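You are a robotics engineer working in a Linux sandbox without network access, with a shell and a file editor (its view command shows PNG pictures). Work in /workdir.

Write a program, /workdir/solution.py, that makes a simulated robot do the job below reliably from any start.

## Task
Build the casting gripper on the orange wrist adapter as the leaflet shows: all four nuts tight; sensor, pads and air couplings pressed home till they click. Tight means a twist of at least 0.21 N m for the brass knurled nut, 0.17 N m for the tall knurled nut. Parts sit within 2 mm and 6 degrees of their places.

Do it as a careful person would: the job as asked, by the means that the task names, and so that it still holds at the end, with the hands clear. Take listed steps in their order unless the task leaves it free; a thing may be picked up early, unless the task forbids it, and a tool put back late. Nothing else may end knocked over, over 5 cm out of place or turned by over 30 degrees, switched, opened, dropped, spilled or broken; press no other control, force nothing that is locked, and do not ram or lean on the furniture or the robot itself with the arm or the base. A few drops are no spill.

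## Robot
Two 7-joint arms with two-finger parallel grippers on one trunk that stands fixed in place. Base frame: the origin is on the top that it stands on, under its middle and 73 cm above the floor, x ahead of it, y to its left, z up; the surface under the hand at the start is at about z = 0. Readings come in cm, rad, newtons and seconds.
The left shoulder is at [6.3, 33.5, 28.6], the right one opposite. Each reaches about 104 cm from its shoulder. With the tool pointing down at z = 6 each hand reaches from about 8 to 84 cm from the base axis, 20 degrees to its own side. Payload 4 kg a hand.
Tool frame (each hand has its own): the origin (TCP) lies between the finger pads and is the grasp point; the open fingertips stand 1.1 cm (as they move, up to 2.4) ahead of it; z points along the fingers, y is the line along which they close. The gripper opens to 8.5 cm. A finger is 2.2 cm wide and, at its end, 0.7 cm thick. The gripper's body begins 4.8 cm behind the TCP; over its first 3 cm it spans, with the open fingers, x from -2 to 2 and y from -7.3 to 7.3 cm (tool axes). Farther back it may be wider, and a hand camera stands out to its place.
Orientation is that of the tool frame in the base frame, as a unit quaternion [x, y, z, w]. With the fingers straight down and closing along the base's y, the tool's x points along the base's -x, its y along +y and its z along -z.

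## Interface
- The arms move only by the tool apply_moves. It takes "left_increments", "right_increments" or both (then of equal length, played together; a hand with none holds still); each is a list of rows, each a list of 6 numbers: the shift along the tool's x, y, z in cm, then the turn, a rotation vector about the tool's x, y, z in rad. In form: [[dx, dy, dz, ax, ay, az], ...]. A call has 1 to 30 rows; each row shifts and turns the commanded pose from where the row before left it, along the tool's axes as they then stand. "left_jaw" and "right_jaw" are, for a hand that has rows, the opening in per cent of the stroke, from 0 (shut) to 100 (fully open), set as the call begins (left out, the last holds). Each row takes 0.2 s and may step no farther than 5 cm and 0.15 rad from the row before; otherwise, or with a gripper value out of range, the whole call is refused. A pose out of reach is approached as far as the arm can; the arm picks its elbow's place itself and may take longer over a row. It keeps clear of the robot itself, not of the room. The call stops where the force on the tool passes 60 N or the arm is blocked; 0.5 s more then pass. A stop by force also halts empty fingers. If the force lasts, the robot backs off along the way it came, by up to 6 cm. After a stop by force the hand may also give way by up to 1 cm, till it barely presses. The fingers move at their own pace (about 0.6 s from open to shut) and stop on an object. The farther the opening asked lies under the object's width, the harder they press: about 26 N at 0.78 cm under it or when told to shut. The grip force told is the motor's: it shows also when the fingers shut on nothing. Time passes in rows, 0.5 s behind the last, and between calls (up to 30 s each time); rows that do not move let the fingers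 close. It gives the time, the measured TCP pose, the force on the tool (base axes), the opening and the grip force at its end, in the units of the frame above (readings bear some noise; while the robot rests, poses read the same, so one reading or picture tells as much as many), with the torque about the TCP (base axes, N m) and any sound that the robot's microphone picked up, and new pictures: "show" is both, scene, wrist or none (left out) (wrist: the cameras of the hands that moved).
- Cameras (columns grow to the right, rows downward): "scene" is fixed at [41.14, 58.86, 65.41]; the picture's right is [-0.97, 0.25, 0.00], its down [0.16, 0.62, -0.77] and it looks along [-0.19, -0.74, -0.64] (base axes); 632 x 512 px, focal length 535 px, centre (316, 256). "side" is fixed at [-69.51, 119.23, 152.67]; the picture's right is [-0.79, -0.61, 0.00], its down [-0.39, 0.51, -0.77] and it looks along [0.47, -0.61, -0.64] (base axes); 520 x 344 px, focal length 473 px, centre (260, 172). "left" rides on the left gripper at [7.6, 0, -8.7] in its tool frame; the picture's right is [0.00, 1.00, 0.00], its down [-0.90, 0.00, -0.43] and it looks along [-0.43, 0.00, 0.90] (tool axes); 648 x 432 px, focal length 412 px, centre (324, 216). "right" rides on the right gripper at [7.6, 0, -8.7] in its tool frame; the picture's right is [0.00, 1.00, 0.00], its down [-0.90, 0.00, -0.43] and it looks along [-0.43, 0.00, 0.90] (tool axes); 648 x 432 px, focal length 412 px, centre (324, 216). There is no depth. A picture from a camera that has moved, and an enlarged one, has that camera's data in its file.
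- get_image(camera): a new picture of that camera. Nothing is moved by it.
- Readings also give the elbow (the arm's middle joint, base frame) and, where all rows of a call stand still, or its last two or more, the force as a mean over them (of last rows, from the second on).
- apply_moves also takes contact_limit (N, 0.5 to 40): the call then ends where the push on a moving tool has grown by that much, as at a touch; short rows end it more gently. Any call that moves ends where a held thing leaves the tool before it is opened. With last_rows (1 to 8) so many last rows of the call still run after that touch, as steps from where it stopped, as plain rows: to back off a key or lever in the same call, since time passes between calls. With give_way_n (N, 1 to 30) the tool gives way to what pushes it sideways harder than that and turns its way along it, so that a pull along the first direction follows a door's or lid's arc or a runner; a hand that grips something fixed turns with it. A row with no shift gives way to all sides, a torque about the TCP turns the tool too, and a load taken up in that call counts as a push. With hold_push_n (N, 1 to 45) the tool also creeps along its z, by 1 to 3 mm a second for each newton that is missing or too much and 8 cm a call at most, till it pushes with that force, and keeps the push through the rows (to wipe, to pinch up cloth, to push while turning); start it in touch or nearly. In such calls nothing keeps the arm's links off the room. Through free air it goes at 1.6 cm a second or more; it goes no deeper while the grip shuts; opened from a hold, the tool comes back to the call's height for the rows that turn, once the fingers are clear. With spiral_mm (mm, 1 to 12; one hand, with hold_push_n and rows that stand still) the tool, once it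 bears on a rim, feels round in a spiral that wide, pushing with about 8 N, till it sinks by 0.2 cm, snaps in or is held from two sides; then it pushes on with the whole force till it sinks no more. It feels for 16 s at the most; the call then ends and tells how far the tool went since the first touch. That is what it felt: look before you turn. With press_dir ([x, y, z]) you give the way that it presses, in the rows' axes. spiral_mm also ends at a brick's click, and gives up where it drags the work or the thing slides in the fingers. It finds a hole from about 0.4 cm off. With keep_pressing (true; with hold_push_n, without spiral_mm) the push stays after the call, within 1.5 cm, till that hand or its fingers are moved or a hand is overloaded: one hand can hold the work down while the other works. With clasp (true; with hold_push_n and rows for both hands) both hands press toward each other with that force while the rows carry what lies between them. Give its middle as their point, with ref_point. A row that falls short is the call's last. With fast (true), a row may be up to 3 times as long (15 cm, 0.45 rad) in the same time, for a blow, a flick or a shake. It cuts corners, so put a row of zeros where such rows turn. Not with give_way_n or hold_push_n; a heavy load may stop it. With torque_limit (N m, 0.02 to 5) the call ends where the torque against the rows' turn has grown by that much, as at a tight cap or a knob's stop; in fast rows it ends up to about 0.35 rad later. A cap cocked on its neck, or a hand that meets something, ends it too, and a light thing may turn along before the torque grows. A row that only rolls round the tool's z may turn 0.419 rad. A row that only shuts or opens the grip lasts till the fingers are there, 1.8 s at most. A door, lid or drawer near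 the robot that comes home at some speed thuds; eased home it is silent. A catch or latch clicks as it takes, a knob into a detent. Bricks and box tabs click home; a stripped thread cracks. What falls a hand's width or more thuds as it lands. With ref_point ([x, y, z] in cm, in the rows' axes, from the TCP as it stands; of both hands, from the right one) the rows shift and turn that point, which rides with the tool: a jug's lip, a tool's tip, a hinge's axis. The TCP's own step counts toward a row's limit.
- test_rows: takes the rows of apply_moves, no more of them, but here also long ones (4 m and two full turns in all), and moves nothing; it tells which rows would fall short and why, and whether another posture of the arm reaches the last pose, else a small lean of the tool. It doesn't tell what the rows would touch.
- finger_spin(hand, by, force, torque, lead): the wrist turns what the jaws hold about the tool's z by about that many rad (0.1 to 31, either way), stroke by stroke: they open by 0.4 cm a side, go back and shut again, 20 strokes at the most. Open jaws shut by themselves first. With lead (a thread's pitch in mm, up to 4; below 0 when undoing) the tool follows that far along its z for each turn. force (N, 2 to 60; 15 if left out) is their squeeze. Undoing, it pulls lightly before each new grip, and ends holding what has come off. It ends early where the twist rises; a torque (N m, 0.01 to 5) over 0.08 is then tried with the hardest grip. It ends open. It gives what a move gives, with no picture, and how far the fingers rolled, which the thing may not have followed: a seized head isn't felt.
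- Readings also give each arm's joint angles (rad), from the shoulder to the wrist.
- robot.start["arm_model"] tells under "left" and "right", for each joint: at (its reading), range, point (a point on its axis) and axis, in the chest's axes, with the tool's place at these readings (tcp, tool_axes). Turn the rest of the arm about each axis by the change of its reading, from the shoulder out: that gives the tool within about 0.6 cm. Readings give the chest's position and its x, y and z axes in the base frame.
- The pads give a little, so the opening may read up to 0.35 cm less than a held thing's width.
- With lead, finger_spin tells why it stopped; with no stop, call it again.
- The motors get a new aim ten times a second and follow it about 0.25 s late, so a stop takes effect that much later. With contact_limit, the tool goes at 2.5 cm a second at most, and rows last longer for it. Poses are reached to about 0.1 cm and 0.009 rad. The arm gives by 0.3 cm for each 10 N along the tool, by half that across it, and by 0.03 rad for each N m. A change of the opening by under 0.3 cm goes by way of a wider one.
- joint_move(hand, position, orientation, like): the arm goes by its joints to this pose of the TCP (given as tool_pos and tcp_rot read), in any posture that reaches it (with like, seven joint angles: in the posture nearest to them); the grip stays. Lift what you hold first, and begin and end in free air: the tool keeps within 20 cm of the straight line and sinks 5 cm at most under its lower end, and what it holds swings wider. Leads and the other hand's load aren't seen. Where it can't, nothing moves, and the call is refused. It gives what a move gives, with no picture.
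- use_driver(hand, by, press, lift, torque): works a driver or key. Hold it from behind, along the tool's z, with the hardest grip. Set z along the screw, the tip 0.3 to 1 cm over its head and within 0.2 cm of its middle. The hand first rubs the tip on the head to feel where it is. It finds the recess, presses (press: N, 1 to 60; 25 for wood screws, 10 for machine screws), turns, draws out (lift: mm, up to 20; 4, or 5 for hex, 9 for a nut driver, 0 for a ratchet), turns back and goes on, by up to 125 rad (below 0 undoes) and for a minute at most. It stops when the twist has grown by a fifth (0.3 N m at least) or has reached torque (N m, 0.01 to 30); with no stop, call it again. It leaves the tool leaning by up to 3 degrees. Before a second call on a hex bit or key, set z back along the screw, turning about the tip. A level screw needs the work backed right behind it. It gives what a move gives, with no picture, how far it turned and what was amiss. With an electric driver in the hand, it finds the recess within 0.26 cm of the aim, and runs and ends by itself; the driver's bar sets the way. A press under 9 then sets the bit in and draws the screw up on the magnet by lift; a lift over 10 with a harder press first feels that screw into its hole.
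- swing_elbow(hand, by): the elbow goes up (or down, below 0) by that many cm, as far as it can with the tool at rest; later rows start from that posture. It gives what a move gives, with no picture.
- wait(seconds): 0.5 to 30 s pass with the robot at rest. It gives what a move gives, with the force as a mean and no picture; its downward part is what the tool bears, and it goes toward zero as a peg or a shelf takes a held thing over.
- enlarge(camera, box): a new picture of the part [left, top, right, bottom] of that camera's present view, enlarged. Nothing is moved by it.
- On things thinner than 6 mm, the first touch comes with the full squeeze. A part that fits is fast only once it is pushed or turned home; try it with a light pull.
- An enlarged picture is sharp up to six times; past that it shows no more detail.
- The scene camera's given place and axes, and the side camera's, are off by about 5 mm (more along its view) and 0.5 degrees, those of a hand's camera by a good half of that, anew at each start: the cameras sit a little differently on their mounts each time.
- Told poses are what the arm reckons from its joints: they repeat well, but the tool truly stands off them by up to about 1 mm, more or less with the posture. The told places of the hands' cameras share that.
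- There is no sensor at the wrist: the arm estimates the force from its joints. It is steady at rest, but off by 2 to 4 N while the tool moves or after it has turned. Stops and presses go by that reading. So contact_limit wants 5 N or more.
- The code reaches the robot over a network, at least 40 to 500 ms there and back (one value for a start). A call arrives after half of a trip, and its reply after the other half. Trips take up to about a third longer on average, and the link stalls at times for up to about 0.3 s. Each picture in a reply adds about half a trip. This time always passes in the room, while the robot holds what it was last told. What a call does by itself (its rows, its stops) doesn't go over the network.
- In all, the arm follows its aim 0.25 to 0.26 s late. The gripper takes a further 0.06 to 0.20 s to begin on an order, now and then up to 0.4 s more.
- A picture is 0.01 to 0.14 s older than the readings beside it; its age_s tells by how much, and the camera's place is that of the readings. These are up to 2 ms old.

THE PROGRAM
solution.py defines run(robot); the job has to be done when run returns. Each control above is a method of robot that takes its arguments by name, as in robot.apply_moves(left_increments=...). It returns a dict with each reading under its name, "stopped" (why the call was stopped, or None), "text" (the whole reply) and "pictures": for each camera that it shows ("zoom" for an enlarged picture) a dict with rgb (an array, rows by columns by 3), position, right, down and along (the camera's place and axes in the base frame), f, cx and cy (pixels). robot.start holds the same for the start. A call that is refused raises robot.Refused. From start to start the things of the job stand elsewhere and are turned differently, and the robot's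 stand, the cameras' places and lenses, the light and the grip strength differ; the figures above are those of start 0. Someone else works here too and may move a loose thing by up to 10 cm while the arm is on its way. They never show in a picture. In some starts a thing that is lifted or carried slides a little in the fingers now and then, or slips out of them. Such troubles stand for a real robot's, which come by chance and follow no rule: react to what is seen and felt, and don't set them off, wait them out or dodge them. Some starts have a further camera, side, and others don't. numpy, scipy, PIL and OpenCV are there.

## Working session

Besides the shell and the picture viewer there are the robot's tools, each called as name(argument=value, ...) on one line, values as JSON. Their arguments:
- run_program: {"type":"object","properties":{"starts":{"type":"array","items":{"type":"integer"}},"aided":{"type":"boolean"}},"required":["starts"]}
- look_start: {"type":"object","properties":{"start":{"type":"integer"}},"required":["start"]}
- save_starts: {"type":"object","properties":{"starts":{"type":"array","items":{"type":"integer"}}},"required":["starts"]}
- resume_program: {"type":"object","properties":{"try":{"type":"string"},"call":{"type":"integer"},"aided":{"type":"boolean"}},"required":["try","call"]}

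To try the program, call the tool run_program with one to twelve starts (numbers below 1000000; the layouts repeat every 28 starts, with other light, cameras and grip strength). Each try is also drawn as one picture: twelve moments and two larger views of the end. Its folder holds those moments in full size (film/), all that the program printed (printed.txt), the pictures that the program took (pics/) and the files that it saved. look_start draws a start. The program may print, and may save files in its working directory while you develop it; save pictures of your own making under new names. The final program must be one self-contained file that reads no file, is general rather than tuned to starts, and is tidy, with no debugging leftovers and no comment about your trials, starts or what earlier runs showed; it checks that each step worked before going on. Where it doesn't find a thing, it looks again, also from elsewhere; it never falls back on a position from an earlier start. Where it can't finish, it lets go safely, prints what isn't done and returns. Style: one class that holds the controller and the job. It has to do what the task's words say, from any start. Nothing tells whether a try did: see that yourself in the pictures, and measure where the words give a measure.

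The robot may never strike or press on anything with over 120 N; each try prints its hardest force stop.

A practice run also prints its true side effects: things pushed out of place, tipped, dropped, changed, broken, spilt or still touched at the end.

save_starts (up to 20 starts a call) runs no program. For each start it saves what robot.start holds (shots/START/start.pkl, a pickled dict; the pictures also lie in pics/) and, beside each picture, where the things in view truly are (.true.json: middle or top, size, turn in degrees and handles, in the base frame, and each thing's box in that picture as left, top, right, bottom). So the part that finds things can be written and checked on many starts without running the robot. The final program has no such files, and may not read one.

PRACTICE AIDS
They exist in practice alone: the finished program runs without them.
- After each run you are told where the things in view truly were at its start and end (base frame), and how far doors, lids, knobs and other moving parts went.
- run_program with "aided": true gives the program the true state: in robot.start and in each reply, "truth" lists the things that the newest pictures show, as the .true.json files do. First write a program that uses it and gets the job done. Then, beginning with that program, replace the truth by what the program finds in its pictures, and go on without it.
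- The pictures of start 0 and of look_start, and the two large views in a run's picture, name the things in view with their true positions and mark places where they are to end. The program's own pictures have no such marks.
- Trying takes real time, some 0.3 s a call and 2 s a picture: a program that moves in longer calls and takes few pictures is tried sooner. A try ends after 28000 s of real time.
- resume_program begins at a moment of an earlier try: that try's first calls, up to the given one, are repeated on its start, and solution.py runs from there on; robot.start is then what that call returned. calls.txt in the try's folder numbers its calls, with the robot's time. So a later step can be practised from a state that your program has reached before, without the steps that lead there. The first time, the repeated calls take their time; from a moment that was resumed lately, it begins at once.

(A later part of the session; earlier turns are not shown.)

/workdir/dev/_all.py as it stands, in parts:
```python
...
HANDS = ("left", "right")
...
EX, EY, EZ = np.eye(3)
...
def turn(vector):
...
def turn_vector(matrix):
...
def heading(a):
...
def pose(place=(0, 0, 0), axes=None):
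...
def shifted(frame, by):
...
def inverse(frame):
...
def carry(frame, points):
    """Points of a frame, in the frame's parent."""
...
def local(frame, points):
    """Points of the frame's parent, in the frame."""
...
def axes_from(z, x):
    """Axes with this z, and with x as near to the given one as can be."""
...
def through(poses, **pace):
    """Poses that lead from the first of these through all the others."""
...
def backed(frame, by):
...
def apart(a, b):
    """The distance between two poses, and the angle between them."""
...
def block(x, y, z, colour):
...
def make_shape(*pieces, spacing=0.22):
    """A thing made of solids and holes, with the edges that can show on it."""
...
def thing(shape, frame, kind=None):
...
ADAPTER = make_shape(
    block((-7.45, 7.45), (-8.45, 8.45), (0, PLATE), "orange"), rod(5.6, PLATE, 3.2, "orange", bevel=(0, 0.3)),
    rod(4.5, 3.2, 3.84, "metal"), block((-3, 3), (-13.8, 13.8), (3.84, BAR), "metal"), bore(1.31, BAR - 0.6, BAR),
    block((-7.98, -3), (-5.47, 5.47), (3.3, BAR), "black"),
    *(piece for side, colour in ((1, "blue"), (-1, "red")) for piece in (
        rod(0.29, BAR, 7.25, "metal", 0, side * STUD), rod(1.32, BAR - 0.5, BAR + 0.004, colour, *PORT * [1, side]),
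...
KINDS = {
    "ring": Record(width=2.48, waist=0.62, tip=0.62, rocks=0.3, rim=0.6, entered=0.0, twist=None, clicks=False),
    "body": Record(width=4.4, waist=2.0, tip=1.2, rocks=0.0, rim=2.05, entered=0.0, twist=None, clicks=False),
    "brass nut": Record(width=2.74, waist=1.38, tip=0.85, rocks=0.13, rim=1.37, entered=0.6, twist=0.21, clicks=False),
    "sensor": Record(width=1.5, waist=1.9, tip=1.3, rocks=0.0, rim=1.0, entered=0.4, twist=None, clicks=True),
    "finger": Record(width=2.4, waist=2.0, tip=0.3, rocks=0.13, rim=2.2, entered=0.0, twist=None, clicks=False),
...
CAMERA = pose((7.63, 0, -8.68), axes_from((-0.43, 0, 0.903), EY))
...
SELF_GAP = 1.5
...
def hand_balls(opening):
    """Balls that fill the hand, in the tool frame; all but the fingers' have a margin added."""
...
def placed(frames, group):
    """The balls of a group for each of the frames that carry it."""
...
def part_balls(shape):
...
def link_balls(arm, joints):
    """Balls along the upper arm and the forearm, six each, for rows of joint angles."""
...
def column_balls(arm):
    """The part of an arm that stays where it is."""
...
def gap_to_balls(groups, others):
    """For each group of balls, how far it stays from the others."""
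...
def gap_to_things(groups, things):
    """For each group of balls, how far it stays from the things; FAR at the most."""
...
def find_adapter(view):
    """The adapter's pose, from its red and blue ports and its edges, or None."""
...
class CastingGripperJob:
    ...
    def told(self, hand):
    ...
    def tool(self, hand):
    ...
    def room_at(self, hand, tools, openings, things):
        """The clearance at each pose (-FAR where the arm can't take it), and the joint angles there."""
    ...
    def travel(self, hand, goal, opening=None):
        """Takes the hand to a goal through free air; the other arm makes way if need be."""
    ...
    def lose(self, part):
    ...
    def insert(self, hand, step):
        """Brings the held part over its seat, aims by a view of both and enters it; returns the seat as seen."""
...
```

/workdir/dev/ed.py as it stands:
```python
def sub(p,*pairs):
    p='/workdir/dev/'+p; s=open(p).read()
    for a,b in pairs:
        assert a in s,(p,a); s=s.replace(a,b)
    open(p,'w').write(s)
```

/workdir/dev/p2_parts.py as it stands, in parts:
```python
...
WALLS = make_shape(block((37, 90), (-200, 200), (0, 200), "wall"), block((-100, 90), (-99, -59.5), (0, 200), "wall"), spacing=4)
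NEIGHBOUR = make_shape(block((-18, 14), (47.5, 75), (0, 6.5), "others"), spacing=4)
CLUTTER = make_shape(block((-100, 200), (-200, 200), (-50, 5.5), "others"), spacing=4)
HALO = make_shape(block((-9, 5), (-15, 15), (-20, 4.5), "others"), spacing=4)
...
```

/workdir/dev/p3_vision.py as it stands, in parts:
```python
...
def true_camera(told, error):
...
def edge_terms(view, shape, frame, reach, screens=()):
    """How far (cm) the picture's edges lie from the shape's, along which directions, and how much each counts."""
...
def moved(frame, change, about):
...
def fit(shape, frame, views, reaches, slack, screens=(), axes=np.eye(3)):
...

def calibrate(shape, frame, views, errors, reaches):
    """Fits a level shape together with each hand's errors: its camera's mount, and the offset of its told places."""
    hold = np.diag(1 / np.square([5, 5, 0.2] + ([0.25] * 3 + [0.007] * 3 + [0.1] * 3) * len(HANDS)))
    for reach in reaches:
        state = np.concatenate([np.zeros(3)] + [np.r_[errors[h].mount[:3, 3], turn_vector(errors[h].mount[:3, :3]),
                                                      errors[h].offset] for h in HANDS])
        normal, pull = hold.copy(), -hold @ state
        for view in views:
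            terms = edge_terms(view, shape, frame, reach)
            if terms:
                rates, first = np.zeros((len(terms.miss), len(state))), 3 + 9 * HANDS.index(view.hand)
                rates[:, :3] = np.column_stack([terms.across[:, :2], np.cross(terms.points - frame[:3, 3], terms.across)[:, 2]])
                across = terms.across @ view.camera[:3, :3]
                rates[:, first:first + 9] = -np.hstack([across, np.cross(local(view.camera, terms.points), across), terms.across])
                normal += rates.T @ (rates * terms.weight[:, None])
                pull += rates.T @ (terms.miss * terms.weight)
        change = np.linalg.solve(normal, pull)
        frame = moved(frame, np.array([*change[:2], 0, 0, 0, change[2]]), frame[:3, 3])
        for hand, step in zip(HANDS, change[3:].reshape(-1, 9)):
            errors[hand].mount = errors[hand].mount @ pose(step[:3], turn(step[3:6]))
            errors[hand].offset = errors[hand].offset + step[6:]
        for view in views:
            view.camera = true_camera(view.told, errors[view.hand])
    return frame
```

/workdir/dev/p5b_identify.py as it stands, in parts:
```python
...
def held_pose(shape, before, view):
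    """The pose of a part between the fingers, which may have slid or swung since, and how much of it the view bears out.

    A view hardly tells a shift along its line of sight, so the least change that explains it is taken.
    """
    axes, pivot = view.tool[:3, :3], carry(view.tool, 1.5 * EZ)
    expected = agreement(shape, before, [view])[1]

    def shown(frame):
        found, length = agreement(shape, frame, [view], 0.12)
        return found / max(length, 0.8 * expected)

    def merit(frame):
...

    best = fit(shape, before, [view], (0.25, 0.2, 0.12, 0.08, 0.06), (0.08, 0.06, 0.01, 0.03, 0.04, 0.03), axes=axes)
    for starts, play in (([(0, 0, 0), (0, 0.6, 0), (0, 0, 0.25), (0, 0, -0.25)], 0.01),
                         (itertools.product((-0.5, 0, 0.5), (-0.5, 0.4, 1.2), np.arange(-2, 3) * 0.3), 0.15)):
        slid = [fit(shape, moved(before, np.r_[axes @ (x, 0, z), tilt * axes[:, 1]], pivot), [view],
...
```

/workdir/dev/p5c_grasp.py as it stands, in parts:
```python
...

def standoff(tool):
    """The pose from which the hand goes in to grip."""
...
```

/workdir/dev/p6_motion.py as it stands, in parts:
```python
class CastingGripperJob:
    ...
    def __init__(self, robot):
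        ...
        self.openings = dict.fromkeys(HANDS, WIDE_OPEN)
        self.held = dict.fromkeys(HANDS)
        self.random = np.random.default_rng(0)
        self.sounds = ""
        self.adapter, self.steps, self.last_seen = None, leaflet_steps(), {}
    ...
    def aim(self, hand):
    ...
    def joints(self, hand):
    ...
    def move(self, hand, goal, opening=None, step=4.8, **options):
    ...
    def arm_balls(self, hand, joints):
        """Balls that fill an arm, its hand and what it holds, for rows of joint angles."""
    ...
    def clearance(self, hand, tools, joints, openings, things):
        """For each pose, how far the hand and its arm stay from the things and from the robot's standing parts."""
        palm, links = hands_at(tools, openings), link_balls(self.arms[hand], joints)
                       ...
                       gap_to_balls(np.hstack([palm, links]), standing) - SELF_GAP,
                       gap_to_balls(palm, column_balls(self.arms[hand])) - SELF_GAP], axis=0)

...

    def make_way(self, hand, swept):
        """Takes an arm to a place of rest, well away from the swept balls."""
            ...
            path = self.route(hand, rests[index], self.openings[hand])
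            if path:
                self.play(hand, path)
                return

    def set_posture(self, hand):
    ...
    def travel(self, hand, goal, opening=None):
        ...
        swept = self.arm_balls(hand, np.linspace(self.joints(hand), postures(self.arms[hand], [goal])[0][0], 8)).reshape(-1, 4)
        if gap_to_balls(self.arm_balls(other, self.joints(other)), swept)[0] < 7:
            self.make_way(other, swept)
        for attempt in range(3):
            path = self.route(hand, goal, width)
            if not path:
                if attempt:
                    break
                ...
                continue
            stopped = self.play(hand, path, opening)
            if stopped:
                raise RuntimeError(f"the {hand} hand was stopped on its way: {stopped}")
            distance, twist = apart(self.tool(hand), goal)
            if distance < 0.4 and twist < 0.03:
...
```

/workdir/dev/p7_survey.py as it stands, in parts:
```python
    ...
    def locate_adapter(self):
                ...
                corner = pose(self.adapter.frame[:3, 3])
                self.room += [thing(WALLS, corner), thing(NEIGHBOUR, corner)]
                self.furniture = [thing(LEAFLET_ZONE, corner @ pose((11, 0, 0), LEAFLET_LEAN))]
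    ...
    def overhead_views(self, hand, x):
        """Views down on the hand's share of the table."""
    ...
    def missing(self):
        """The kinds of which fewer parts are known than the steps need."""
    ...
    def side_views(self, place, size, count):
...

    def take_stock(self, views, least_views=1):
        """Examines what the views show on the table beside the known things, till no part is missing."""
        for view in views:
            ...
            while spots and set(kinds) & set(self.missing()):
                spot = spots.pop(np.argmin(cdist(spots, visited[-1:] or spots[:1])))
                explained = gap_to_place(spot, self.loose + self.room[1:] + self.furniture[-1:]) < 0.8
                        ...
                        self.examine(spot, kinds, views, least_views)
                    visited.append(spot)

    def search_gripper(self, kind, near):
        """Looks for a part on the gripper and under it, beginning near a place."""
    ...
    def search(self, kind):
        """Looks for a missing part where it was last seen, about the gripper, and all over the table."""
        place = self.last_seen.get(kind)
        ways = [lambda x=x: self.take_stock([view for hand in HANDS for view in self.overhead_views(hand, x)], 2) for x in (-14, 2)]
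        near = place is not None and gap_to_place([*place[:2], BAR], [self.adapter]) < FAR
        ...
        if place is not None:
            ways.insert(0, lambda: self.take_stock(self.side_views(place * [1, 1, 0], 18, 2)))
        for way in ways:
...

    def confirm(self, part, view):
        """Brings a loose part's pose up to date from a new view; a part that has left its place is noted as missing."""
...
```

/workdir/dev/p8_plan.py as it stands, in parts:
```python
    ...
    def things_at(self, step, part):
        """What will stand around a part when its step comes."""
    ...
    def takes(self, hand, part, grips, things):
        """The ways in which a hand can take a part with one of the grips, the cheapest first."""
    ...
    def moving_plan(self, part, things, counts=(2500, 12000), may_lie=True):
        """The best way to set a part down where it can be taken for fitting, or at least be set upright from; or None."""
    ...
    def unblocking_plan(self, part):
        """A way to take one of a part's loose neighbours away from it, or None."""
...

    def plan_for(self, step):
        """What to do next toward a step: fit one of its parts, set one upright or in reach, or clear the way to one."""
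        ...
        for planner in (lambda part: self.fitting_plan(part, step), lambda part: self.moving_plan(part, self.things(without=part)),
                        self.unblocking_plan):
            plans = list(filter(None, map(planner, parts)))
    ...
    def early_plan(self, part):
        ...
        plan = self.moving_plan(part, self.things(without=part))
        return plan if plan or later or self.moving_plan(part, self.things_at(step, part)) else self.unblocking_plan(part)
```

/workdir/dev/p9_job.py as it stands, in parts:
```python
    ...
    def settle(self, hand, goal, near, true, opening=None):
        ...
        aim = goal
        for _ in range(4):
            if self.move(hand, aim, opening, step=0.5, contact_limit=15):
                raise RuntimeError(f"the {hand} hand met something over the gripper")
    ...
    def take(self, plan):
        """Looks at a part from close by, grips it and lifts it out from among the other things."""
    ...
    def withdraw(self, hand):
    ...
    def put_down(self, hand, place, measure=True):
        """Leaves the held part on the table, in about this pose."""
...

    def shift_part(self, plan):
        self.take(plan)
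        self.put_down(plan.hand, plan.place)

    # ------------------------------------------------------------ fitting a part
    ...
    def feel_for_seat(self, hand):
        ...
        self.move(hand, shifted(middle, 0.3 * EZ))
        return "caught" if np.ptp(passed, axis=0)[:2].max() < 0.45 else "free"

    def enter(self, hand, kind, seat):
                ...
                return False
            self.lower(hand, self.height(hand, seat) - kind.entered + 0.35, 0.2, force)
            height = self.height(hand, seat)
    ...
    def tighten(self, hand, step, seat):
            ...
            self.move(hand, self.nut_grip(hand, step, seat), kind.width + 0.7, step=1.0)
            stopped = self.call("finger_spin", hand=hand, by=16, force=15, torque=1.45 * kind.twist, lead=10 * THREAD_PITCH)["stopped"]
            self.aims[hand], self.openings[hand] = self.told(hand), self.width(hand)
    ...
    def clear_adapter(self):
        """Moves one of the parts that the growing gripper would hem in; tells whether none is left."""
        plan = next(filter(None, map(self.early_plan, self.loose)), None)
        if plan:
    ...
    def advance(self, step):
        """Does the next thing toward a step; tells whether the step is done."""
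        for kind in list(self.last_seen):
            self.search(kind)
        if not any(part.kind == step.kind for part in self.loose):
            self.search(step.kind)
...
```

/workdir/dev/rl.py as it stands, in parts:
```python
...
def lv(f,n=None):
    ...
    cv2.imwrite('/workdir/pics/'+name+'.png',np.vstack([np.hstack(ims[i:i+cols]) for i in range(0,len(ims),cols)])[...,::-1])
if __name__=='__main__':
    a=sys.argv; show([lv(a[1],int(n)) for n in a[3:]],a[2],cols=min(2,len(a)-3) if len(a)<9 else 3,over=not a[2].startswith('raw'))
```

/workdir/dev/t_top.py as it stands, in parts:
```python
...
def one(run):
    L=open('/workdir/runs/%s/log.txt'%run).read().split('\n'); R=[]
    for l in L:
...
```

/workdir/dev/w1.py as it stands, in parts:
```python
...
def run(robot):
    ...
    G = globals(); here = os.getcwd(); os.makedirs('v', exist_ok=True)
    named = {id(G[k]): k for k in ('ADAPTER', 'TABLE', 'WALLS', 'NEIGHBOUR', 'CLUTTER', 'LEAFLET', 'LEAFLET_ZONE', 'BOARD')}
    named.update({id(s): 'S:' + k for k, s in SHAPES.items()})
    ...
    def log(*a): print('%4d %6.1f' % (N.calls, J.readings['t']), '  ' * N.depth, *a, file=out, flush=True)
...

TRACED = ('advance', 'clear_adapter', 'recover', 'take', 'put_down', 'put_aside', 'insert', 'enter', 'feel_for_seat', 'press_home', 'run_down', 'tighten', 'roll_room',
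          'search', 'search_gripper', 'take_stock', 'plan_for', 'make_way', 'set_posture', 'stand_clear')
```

```bash
cd /workdir/dev; cp p3_vision.py /tmp/p3_old.py; cat > /tmp/e.py <<'E'
import sys; sys.path.insert(0,'/workdir/dev')
from ed import sub
s=open('/workdir/dev/p3_vision.py').read()
i=s.index('def calibrate(')
s=s[:i]+'''def calibrate(shape, first_guess, views, errors, reaches):
    """Fits a level shape together with each hand's errors: its camera's mount, and the offset of its told places.

    Each view may also be a little off on its own, as the arm's true pose varies with its posture.
    """
    slack = [5, 5, 0.2] + ([0.25] * 3 + [0.007] * 3 + [0.1] * 3) * len(HANDS) + ([0.05] * 3 + [0.002] * 3) * len(views)
    hold, state, frame = np.diag(1 / np.square(slack)), np.zeros(len(slack)), first_guess
    of_hands, of_views = np.arange(3, 21).reshape(-1, 9), np.arange(21, len(slack)).reshape(-1, 6)
    for reach in reaches:
        normal, pull = hold.copy(), -hold @ state
        for view, own in zip(views, of_views):
            terms = edge_terms(view, shape, frame, reach)
            if terms:
                rates, across = np.zeros((len(terms.miss), len(state))), terms.across @ view.camera[:3, :3]
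                rates[:, :3] = np.column_stack([terms.across[:, :2], np.cross(terms.points - frame[:3, 3], terms.across)[:, 2]])
                rates[:, own] = -np.hstack([across, np.cross(local(view.camera, terms.points), across)])
                rates[:, of_hands[HANDS.index(view.hand)]] = np.hstack([rates[:, own], -terms.across])
                normal += rates.T @ (rates * terms.weight[:, None])
                pull += rates.T @ (terms.miss * terms.weight)
        state += np.linalg.solve(normal, pull)
        frame = moved(first_guess, np.array([*state[:2], 0, 0, 0, state[2]]), first_guess[:3, 3])
        for hand, values in zip(HANDS, state[of_hands]):
            errors[hand].mount, errors[hand].offset = pose(values[:3], turn(values[3:6])), values[6:]
        for view, values in zip(views, state[of_views]):
            view.camera = true_camera(view.told, errors[view.hand]) @ pose(values[:3], turn(values[3:]))
    return frame
'''
open('/workdir/dev/p3_vision.py','w').write(s)
E
python3 /tmp/e.py; cat > t_cal.py <<'E'
from rl import *
import re,glob
from multiprocessing import Pool
np.set_printoptions(precision=2,suppress=True,linewidth=200)
old=dict(g); exec(open('/tmp/p3_old.py').read()[open('/tmp/p3_old.py').read().index('def calibrate('):],old)
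def one(run):
    L=open('/workdir/runs/%s/log.txt'%run).read(); a=L.index('> take_stock'); n=len(re.findall(r'look \w v',L[:a]))
    hov=[int(x) for x in re.findall(r'look \w v(\d+)[^\n]*\n[^\n]*in hand change[^\n]*\n[^\n]*seat motion',L)]
    out=run
    for f in (old['calibrate'],calibrate):
        V=[lv(run,k) for k in range(1,n+1)]; E={h:Record(mount=np.eye(4),offset=np.zeros(3)) for h in HANDS}
        fr=find_adapter(V[0]); fr=pose(fr[:3,3]*[1,1,0],axes_from(EZ,fr[:3,0]))
        fr=f(ADAPTER,fr,V,E,(0.8, 0.7, 0.6, 0.5, 0.4, 0.3, 0.3, 0.2, 0.2, 0.15, 0.1, 0.1, 0.07, 0.07))
        R=[];H=[]
        for k in hov:
            v=lv(run,k); v.camera=true_camera(v.told,E[v.hand]); sc=[t for t in v.things if t.kind in KINDS]+[v.held]
            R.append((fit(ADAPTER,fr,[v],(0.5,0.4,0.3,0.2,0.15,0.1,0.07),(0.3,0.3,0.05,0.002,0.002,0.005),sc)-fr)[:2,3])
            p=v.held; tool=shifted(v.told@inverse(CAMERA),E[v.hand].offset)
            m=fit(p.shape,tool@inverse(v.tool)@p.frame,[v],(0.3,0.2,0.12,0.08),(0.3,0.3,0.01,.01,.01,.01),axes=tool[:3,:3]); H.append(local(tool,carry(m,p.shape.middle))[1])
        out+='\n  ad %s yaw %.2f hover rms %s max %.2f  heldy %s | '%(fr[:2,3],np.degrees(fr[1,0]),np.sqrt(np.mean(np.square(R),0)),np.abs(R).max(),np.array([np.median(H),np.std(H)]))+' '.join('%s%s%s'%(e.mount[:3,3],(1000*turn_vector(e.mount[:3,:3])).round(),e.offset) for e in E.values())
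    return out
if __name__=='__main__':
    for o in Pool(2).map(one,[os.path.basename(r) for r in sorted(glob.glob('/workdir/runs/01[46]_*'))]): print(re.sub(' +',' ',o))
E
time python3 t_cal.py
```

```text
014_start28
 ad [ 35.84 -17.81] yaw -0.03 hover rms [0.02 0.26] max 0.30 heldy [0.04 0.02] | [ 0.16 -0.05 -0.43][2. 3. 1.][0. 0.01 0.05] [0.06 0.58 0.06][8. 1. 1.][-0. -0.01 0.1 ]
 ad [ 35.88 -17.84] yaw -0.15 hover rms [0.07 0.03] max 0.13 heldy [0. 0.03] | [ 0.18 -0.06 -0.44][2. 1. 3.][ 0.01 -0.02 0.05] [ 0. 0.29 -0. ][3. 2. 3.][-0.01 0.02 0.09]
014_start39
 ad [30.72 7.04] yaw 0.01 hover rms [0.03 0.04] max 0.06 heldy [0. 0.01] | [ 0.07 -0.12 0.09][-5. 6. 1.][0.04 0.03 0.07] [0.24 0.04 0.07][ 0. -3. 2.][-0.04 -0.03 -0.02]
 ad [30.74 7.03] yaw 0.07 hover rms [0.02 0.04] max 0.07 heldy [-0.01 0.01] | [ 0.09 -0.13 0.02][-6. 5. -1.][ 0.03 0.02 -0. ] [0.21 0.07 0.1 ][ 1. -2. 2.][-0.03 -0.02 -0.03]
014_start49
 ad [ 35.83 -17.94] yaw -0.03 hover rms [0.03 0.03] max 0.06 heldy [0.02 0.01] | [-0.35 0.2 0.35][-6. 1. -4.][ 0.04 -0.04 -0.03] [ 0.04 -0.36 0.34][1. 2. 2.][-0.04 0.04 -0. ]
 ad [ 35.84 -17.96] yaw -0.08 hover rms [0.03 0.03] max 0.06 heldy [0.02 0.02] | [-0.33 0.19 0.35][-6. 1. -3.][ 0.03 -0.04 -0.03] [ 0.04 -0.35 0.29][0. 2. 2.][-0.03 0.04 -0.09]
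014_start54
 ad [30.72 7.01] yaw -0.07 hover rms [0.03 0.03] max 0.07 heldy [-0.02 0.01] | [ 0.18 -0.2 0.25][-1. 5. 5.][-0.01 0.09 0.06] [-0.08 -0.19 0.14][-2. 1. 2.][ 0.01 -0.09 -0.01]
 ad [30.73 7.01] yaw -0.06 hover rms [0.03 0.03] max 0.08 heldy [-0. 0.01] | [ 0.22 -0.19 0.18][-2. 3. 4.][-0.01 0.07 -0.04] [-0.07 -0.17 0.12][-2. 0. 2.][ 0.01 -0.07 -0.03]
016_start28
 ad [ 35.84 -17.8 ] yaw -0.14 hover rms [0.04 0.21] max 0.32 heldy [0.02 0.03] | [ 0.21 -0.03 -0.44][3. 1. 2.][0.01 0.05 0.06] [0.13 0.49 0.09][ 7. -0. 2.][-0.01 -0.05 0.15]
 ad [ 35.87 -17.83] yaw -0.17 hover rms [0.09 0.06] max 0.17 heldy [-0.01 0.01] | [ 0.21 -0.05 -0.44][2. 1. 3.][ 0.01 -0. 0.06] [-0. 0.28 0. ][3. 3. 3.][-0.01 0. 0.1 ]
016_start30
 ad [ 35.69 -47.96] yaw 0.07 hover rms [0.03 0.05] max 0.14 heldy [-0.01 0.01] | [0.15 0.03 0.11][ 3. -5. -1.][0.04 0.1 0.09] [-0.21 -0.06 -0.1 ][-1. 1. -0.][-0.04 -0.1 0.08]
 ad [ 35.71 -47.95] yaw 0.00 hover rms [0.03 0.04] max 0.09 heldy [0.01 0.01] | [ 0.15 0.06 -0.01][ 2. -5. 0.][ 0.03 0.06 -0.02] [-0.18 -0.07 -0.14][-1. 0. 0.][-0.03 -0.06 0.03]
016_start43
 ad [ 35.85 -52.94] yaw 0.01 hover rms [0.02 0.02] max 0.05 heldy [-0. 0.01] | [ 0.29 0.11 -0.36][ 2. 2. -1.][-0.01 -0.1 0.08] [-0.34 -0.06 -0.04][-2. 0. 2.][0.01 0.1 0.03]
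 ad [ 35.86 -52.96] yaw 0.01 hover rms [0.02 0.03] max 0.06 heldy [0. 0.01] | [ 0.29 0.15 -0.3 ][ 4. 2. -1.][-0.01 -0.08 0.1 ] [-0.34 -0.01 -0.06][-2. -0. 2.][ 0.01 0.08 -0.02]
016_start44
 ad [ 30.8 -48.04] yaw 0.01 hover rms [0.02 0.02] max 0.05 heldy [0.04 0.01] | [ 0.44 0.11 -0.11][ 6. -3. 7.][-0.05 0.05 -0. ] [0.04 0.02 0.3 ][ 3. 2. -2.][ 0.05 -0.05 -0.05]
 ad [ 30.81 -48.04] yaw -0.01 hover rms [0.02 0.02] max 0.06 heldy [0.01 0.01] | [ 0.43 0.11 -0.12][ 6. -2. 7.][-0.04 0.05 -0.02] [-0.01 0.02 0.29][ 3. 3. -1.][ 0.04 -0.05 -0.06]
real	0m26.548s
user	0m47.014s
sys	0m0.969s
```

```bash
cd /workdir/dev; cat > /tmp/e.py <<'E'
import sys; sys.path.insert(0,'/workdir/dev')
from ed import sub
sub('p2_parts.py',
('''NEIGHBOUR = make_shape(block((-18, 14), (47.5, 75), (0, 6.5), "others"), spacing=4)
''','''NEIGHBOUR = make_shape(block((-18, 14), (47.5, 200), (0, 6.5), "others"), block((14, 90), (64, 200), (0, 27), "others"), spacing=4)
CABINET = make_shape(block((-150, -45), (-100, -15), (-50, 25), "others"), spacing=4)
'''))
sub('p7_survey.py',
('self.room += [thing(WALLS, corner), thing(NEIGHBOUR, corner)]','self.room += [thing(shape, corner) for shape in (WALLS, NEIGHBOUR, CABINET)]'),
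('''    def take_stock(self, views, least_views=1):
        """Examines what the views show on the table beside the known things, till no part is missing."""''',
'''    def take_stock(self, views, least_views=1, near=None):
        """Examines what the views show on the table beside the known things, from near a place on, till no part is missing."""'''),
('spot = spots.pop(np.argmin(cdist(spots, visited[-1:] or spots[:1])))','spot = spots.pop(0 if near is None else np.argmin(cdist(spots, [near])))'),
('''                    visited.append(spot)
''','''                    visited.append(spot)
                    near = near if self.last_seen else spot
'''),
('for view in self.overhead_views(hand, x)], 2) for x in (-14, 2)]','for view in self.overhead_views(hand, x)], 2, place) for x in (-14, 2)]'),
('self.take_stock(self.side_views(place * [1, 1, 0], 18, 2)))','self.take_stock(self.side_views(place * [1, 1, 0], 18, 2), near=place))'),
('''    def confirm(self, part, view):''','''    def find_lost(self):
        for kind in list(self.last_seen):
            self.search(kind)

    def confirm(self, part, view):'''))
sub('p9_job.py',
('''        for kind in list(self.last_seen):
            self.search(kind)
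''','''        self.find_lost()
'''),
('''        plan = next(filter(None, map(self.early_plan, self.loose)), None)''','''        self.find_lost()
        plan = next(filter(None, map(self.early_plan, self.loose)), None)'''),
('.max() < 0.45 else "free"','.max() < 0.62 else "free"'),
('kind.entered + 0.35, 0.2, force)','kind.entered + 0.35, 0.2, 22 if felt == "caught" else force)'),
('''        for _ in range(4):
            self.move(hand, self.nut_grip''','''        for margin in (1.7, 1.7, 1.4, 1.25):
            self.move(hand, self.nut_grip'''),
('torque=1.45 * kind.twist','torque=margin * kind.twist'))
sub('p5b_identify.py',
('''    for starts, play in (([(0, 0, 0), (0, 0.6, 0), (0, 0, 0.25), (0, 0, -0.25)], 0.01),
                         (itertools.product((-0.5, 0, 0.5), (-0.5, 0.4, 1.2), np.arange(-2, 3) * 0.3), 0.15)):''',
'''    swings = np.arange(-1, 1.01, min(0.25, 0.85 / shape.radius))
    for starts, play in (([(0, 0.6, 0), *((0, 0, tilt) for tilt in swings[np.abs(swings) < 0.4])], 0.01),
                         (itertools.product((-0.5, 0, 0.5), (-0.5, 0.4, 1.2), np.arange(-2, 3) * 0.3), 0.15)):'''))
sub('p6_motion.py',
('''        self.held = dict.fromkeys(HANDS)
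''','''        self.held = dict.fromkeys(HANDS)
        self.dead_ends = {hand: [] for hand in HANDS}
'''),
('''        """For each pose, how far the hand and its arm stay from the things and from the robot's standing parts."""''',
'''        """For each pose, how far the arm stays from the things, the robot's standing parts and where it was once blocked."""'''),
('''                       gap_to_balls(palm, column_balls(self.arms[hand])) - SELF_GAP], axis=0)''',
'''                       gap_to_balls(palm, column_balls(self.arms[hand])) - SELF_GAP,
                       *(np.linalg.norm(links - end, axis=2).max(axis=1) - 5 for end in self.dead_ends[hand])], axis=0)'''),
('''            if path:
                self.play(hand, path)
                return
''','''            if path:
                return self.follow_route(hand, path)
'''),
('''    def make_way(self''','''    def follow_route(self, hand, path, opening=None):
        """Plays a path through free air; an arm that is stopped there goes a little way back, and shuns that place."""
        path = [self.aim(hand)] + path
        stopped = self.play(hand, path[1:], opening)
        if stopped and "left the tool" not in stopped:
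            self.dead_ends[hand].append(link_balls(self.arms[hand], self.joints(hand)[None])[0])
            reached = np.argmin([np.dot(apart(passed, self.tool(hand)), (1, 30)) for passed in path])
            self.play(hand, through([self.aim(hand)] + path[:reached][::-1][:5]))
            raise RuntimeError(f"the {hand} arm was stopped on its way: {stopped}")

    def make_way(self'''),
('''        if gap_to_balls(self.arm_balls(other, self.joints(other)), swept)[0] < 7:
            self.make_way(other, swept)
        for attempt in range(3):
''','''        for attempt in range(3):
            if gap_to_balls(self.arm_balls(other, self.joints(other)), swept)[0] < 7 + 3 * attempt:
                self.make_way(other, swept)
'''),
('''            stopped = self.play(hand, path, opening)
            if stopped:
                raise RuntimeError(f"the {hand} hand was stopped on its way: {stopped}")
''','''            self.follow_route(hand, path, opening)
'''))
sub('w1.py',("'NEIGHBOUR', ","'NEIGHBOUR', 'CABINET', "))
E
python3 /tmp/e.py; grep -n "room\[1:\]" p*.py; cat t_hold.py | head -40; cat t_plan.py
```

```text
p7_survey.py:114:                explained = gap_to_place(spot, self.loose + self.room[1:] + self.furniture[-1:]) < 0.8
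# held_pose and the seat check on saved views, against the truth
from rl import *
import glob,re
np.set_printoptions(precision=2,suppress=True,linewidth=200)
NAMES = {'ring': 'centring ring', 'body': 'gripper body', 'brass nut': 'brass knurled nut', 'sensor': 'part sensor', 'finger': 'gripper finger', 'tall nut': 'tall knurled nut', 'pad': 'nylon finger pad', 'blue coupling': 'blue air coupling', 'red coupling': 'red air coupling'}
def true(v,kind,m):
    ts=[t for t in v.truth or [] if t['name']==NAMES[kind]]
    return min(ts,key=lambda t:np.linalg.norm(t['centre']-m)) if ts else None
if __name__=='__main__':
  for run in sys.argv[1:]:
    for f in sorted(glob.glob('/workdir/runs/%s/v/*.pkl'%run)):
        d=U(open(f,'rb')).load()
        if not d['held']: continue
        v=lv(f[:-4]); h=v.held; fr,shown=held_pose(h.shape,h.frame,v); m=carry(fr,h.shape.middle); t=true(v,h.kind,m)
        if t: print(f[14:-4],h.kind,'before',(middle_of(h)-t['centre'])@v.tool[:3,:3],'after',(m-t['centre'])@v.tool[:3,:3],'tilt %.1f %.1f true %.1f shown %.2f'%(np.degrees(tilt_of(h)),np.degrees(angle(fr[:3,2],EZ)),t['tilt'],shown))
import os; os.environ['OMP_NUM_THREADS']=os.environ['OPENBLAS_NUM_THREADS']='1'
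import sys; sys.path.insert(0,'/workdir/dev')
from devlib import *
from data import *
from fake import Fake
from multiprocessing import Pool
g=load('p0_head','p1_shapes','p2_parts','p3_vision','p4_space','p5_find','p5b_identify','p5c_grasp','p6_motion','p7_survey','p8_plan','p9_job'); globals().update(g)
FU=pickle.load(open('/workdir/dev/furn.pkl','rb')); ID=pickle.load(open('/workdir/dev/id.pkl','rb'))
def job(L):
    d=pickle.load(open(DIRS[L]+'/log.pkl','rb')); R=Fake(g,L); J=CastingGripperJob(R)
    for h in HANDS: J.set_posture(h)
    J.adapter=thing(ADAPTER,d['adapter']); J.fitted=[J.adapter]; c=pose(d['adapter'][:3,3])
    J.room+=[thing(WALLS,c),thing(NEIGHBOUR,c)]; J.furniture=[thing(BOARD,f,'board') for f in FU[L][:2]]+[thing(LEAFLET,FU[L][2],'leaflet')]
    rs=[r for r in ID if r['L']==L]
    for r,n in zip(rs,rs[1:]+[None]):
        if n and n['second']: continue
        t=r['truth']; S=SHAPES[r['kind']]
        if t['tilt']<6: Rm=turn(np.radians(t['yaw'])*EZ) if r['kind']!='finger' else r['P'][0]['frame'][:3,:3]
        else: Rm=r['P'][0]['frame'][:3,:3]
        p=thing(S,pose(t['centre']-Rm@S.middle,Rm) if t['tilt']<6 and r['kind']!='finger' else r['P'][0]['frame'],r['kind']); p.score=9; p.views=[]; J.loose.append(p)
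    t=[e['tag'] for e in d['log'] if e['tag']!='survey' and e['tag']['name']=='gripper body'][0]
    p=thing(SHAPES['body'],pose([*t['centre'][:2],t['centre'][2]-3.2],turn(np.radians(t['yaw']-90)*EZ)),'body'); p.score=99; p.views=[]; J.loose.append(p)
    return J
def one(L):
    J=job(L); out=[]; T=time.time()
    def say(s,p,t0): out.append('%s%s:%s c%.0f g%.2f L%.0f%s%s'%(s.kind,'(%s)'%p.part.kind*(p.part.kind!=s.kind),p.hand[0],p.cost,p.gap,np.degrees(angle((p.part.frame@p.grip.tool)[:3,2],-EZ)),'' if p.place is None else ' T%.0f->T%.0f L%.0f'%(np.degrees(tilt_of(p.part)),np.degrees(angle(p.place[:3,2],EZ)),np.degrees(angle((p.place@p.grip.tool)[:3,2],-EZ))),' %.0fs'%(time.time()-t0)*(time.time()-t0>4)))
    for p in list(J.loose):
        for k in range(4):
            t0=time.time(); m=J.early_plan(p)
            if not m: break
            out.append('E'); say(J.step_for(p),m,t0); m.part.frame=m.place
    for s in J.steps:
        for k in range(4):
            t0=time.time()
            try: p=J.plan_for(s)
            except RuntimeError as e:
                p=[p for p in J.loose if p.kind==s.kind][0]; out.append('FAIL %s %s T%.0f'%(s.kind,middle_of(p).round(1),np.degrees(tilt_of(p)))); part=p; break
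            part=p.part
            if p.place is not None or p.cost>22 or p.gap<.2 and s.kind!='finger': say(s,p,t0)
            if p.place is None: break
            p.part.frame=p.place
        J.loose=[t for t in J.loose if t is not part]; part.frame=J.seat(s); s.part=part; J.fitted.append(part)
    return '%d (%.0fs) '%(L,time.time()-T)+' | '.join(out)
if __name__=='__main__':
    for r in Pool(2).imap(one,[int(a) for a in sys.argv[1:]] or range(28)): print(r,flush=True)
```

```bash
cd /workdir/dev; sed -i 's/J.room+=\[thing(WALLS,c),thing(NEIGHBOUR,c)\]/J.room+=[thing(WALLS,c),thing(NEIGHBOUR,c),thing(CABINET,c)]/' t_plan.py; time python3 t_plan.py | grep -E "FAIL|^(3|14|19|24|2|4|16|27) " | cut -c1-520; python3 t_hold.py '016_start43' | grep body;  python3 ../tools_truth.py 24 | cut -c1-150
```

```text
2 (5s) E | pad:l c11 g0.61 L18 T0->T0 L18 | body:r c39 g0.22 L29 | sensor:l c4 g0.54 L6 T0->T0 L6 | sensor:r c26 g0.71 L7 | pad:r c26 g0.43 L7
3 (9s) E | tall nut:r c13 g0.42 L15 T0->T0 L15 | E | finger:l c7 g0.67 L5 T10->T7 L14 | E | pad:l c23 g0.21 L27 T0->T0 L27 | finger:r c5 g0.58 L17 T0->T7 L10 | tall nut:r c6 g0.73 L24 T0->T0 L24
4 (11s) E | finger:r c10 g0.56 L0 T90->T90 L1 4s | body:l c51 g0.17 L29 | finger:l c20 g0.52 L27 T90->T7 L56 | pad:r c12 g0.56 L14 T0->T0 L14 | blue coupling:r c4 g0.70 L19 T0->T0 L19
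14 (11s) E | finger:l c10 g0.62 L7 T90->T90 L3 | brass nut:r c9 g0.60 L24 T90->T90 L23 | brass nut:r c22 g0.36 L24 T90->T7 L59 | finger:r c18 g0.55 L29 T90->T0 L61 | tall nut:r c6 g0.73 L31 T0->T0 L31 | tall nut:l c10 g0.74 L27 T0->T0 L27 | pad:r c24 g0.59 L51 T91->T15 L24 | blue coupling:l c7 g0.60 L34 T0->T0 L34
16 (8s) E | sensor:r c7 g0.62 L21 T0->T0 L21 | E | pad:l c13 g0.71 L12 T0->T0 L12 | E | brass nut:r c30 g0.12 L46 T180->T90 L44 | body:r c24 g0.67 L29 | brass nut:r c19 g0.48 L34 T90->T0 L56 | finger:r c3 g0.67 L8 T0->T0 L8 | blue coupling:r c24 g0.62 L7 | red coupling:l c3 g0.72 L5 T0->T0 L5
19 (9s) brass nut:r c18 g0.50 L24 T88->T7 L57 | tall nut:r c13 g0.63 L45 T80->T0 L35 | tall nut:r c26 g0.23 L8 T82->T90 L1 | tall nut:l c22 g0.46 L41 T90->T0 L49 | pad:l c9 g0.53 L12 T0->T0 L12 | pad:r c27 g0.38 L7 | blue coupling:l c5 g0.61 L13 T0->T0 L13 | red coupling:l c11 g0.62 L31 T0->T0 L31
24 (36s) E | pad:r c34 g0.12 L21 T0->T15 L36 | E | tall nut(body):l c15 g0.21 L1 T0->T0 L1 13s | ring:r c21 g0.48 L40 T0->T0 L40 | brass nut:l c10 g0.67 L31 T0->T0 L31 | finger:r c6 g0.66 L27 T0->T0 L27 | FAIL tall nut [25.5 -9.9  2.7] T0 | blue coupling:r c16 g0.45 L33 T0->T0 L33
27 (5s) body:r c45 g0.37 L29 | brass nut:r c7 g0.58 L16 T0->T0 L16 | brass nut:r c18 g0.45 L6 T55->T0 L60 | pad:r c35 g0.11 L7
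016_start43/v/039 body before [-0.09  0.1  -1.24] after [0.02 0.09 0.07] tilt 0.8 11.8 true 12.0 shown 0.71
016_start43/v/041 body before [0.05 0.04 0.03] after [0.04 0.03 0.03] tilt 0.2 0.4 true 0.0 shown 0.75
016_start43/v/047 body before [0.09 0.1  0.05] after [0.1  0.09 0.05] tilt 0.3 0.7 true 0.0 shown 0.73
== start 24 []
real	2m5.589s
user	3m43.960s
sys	0m5.765s
```

```bash
cd /workdir/dev; cat > /tmp/e.py <<'E'
import sys; sys.path.insert(0,'/workdir/dev')
from ed import sub
sub('p5c_grasp.py',
('''def standoff(tool):''','''def dragging_grips(part, count, random):
    """Poses on a part in which the shut fingertips hover just over its top."""
    points, grips = carry(part.frame, part.shape.points), []
    tops, tips = points[points[:, 2] > points[:, 2].max() - 0.25], hand_balls(0.0)
    for bearing, lean, roll, share in random.uniform(0, [2 * np.pi, 1.15, 2 * np.pi, 1], (count, 4)):
        axes = axes_from(np.sin(lean) * heading(bearing) - np.cos(lean) * EZ, heading(roll))
        low = tips[:, :3] @ axes.T - np.outer(tips[:, 3], EZ)
        low = low[low[:, 2] < low[:, 2].min() + 0.05].mean(axis=0)
        aside = share * (random.choice(tops) - tops.mean(axis=0))
        touch = np.append((tops.mean(axis=0) + aside)[:2], tops[:, 2].max() + 0.2)
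        grips.append(Record(tool=inverse(part.frame) @ pose(touch - low, axes), width=0.0, opening=0.0,
                            cost=6 * lean + 10 * np.linalg.norm(aside)))
    return grips


def standoff(tool):'''))
sub('p8_plan.py',
('''    def plan_for(self, step):''','''    def dragging_plan(self, part):
        """A way to drag a part that no grip reaches into the open, with the shut fingertips on its top; or None."""
        things, shares = self.things(without=part), np.array([0.15, 0.4, 1])
        ways = [5 * heading(a) for a in np.arange(16) * np.pi / 8]
        room = [gap_to_things(placed([shifted(part.frame, share * way + 0.3 * EZ) for share in shares], part_balls(part.shape)), things[1:])
                for way in ways]
        way, grips = ways[np.argmax(np.dot(room, 1 / shares))], dragging_grips(part, 400, self.random)
        for plan in sorted((plan for hand in HANDS for plan in self.takes(hand, part, grips, things)), key=lambda plan: plan.cost):
            passed = [shifted(part.frame, share * way - 0.3 * EZ) @ plan.grip.tool for share in shares]
            if self.room_at(plan.hand, passed, 0, things)[0].min() > 0:
                plan.place = shifted(part.frame, way)
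                return plan
        return None

    def plan_for(self, step):'''),
('''                        self.unblocking_plan):''','''                        self.unblocking_plan, self.dragging_plan):'''),
('''        return plan if plan or later or self.moving_plan(part, self.things_at(step, part)) else self.unblocking_plan(part)''',
'''        if plan or later or self.moving_plan(part, self.things_at(step, part)):
            return plan
        return self.unblocking_plan(part) or self.dragging_plan(part)'''))
sub('p9_job.py',
('''    def shift_part(self, plan):
        self.take(plan)
        self.put_down(plan.hand, plan.place)
''','''    def drag(self, plan):
        """Bears lightly on a part with the shut fingertips and drags it; where it ends is left to be seen."""
        hand, part = plan.hand, plan.part
        tools = [shifted(frame, -0.4 * EZ) @ plan.grip.tool for frame in (part.frame, plan.place)]
        self.travel(hand, standoff(tools[0]), 0)
        self.lose(part)
        if not self.move(hand, backed(tools[0], 1.5), contact_limit=9):
            self.play(hand, through([self.aim(hand)] + tools, step=0.3), contact_limit=22)
        self.withdraw(hand)

    def shift_part(self, plan):
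        if plan.grip.width:
            self.take(plan)
            self.put_down(plan.hand, plan.place)
        else:
            self.drag(plan)
'''))
sub('w1.py',("'put_aside', ","'put_aside', 'drag', 'follow_route_', "[:-17]))
E
python3 /tmp/e.py; grep TRACED w1.py | tail -1; python3 t_plan.py 24; ./mk.sh dev; python3 t_dry.py 24 2>&1 | tail -3
```

```text
TRACED = ('advance', 'clear_adapter', 'recover', 'take', 'put_down', 'put_aside', 'drag', 'insert', 'enter', 'feel_for_seat', 'press_home', 'run_down', 'tighten', 'roll_room',
24 (37s) E | pad:r c34 g0.12 L21 T0->T15 L36 | E | tall nut(body):l c15 g0.21 L1 T0->T0 L1 13s | E | tall nut:l c9 g0.20 L1 T0->T0 L1 12s | ring:l c24 g0.44 L41 T0->T17 L23 | brass nut:r c10 g0.48 L25 T0->T0 L25 | finger:r c5 g0.61 L21 T0->T0 L21 | blue coupling:r c15 g0.28 L29 T0->T0 L29
2269 ../solution.py
(24, 2121, 1331, 115, [(np.int64(-11), np.int64(15)), (np.int64(-20), np.int64(6))], 4)
```

```bash
cd /workdir; grep -n "^LADDER\|^RESUME\|^ONLY" solution.py
```

```text
2149:RESUME = None
2150:ONLY = None
2151:LADDER = {}
```

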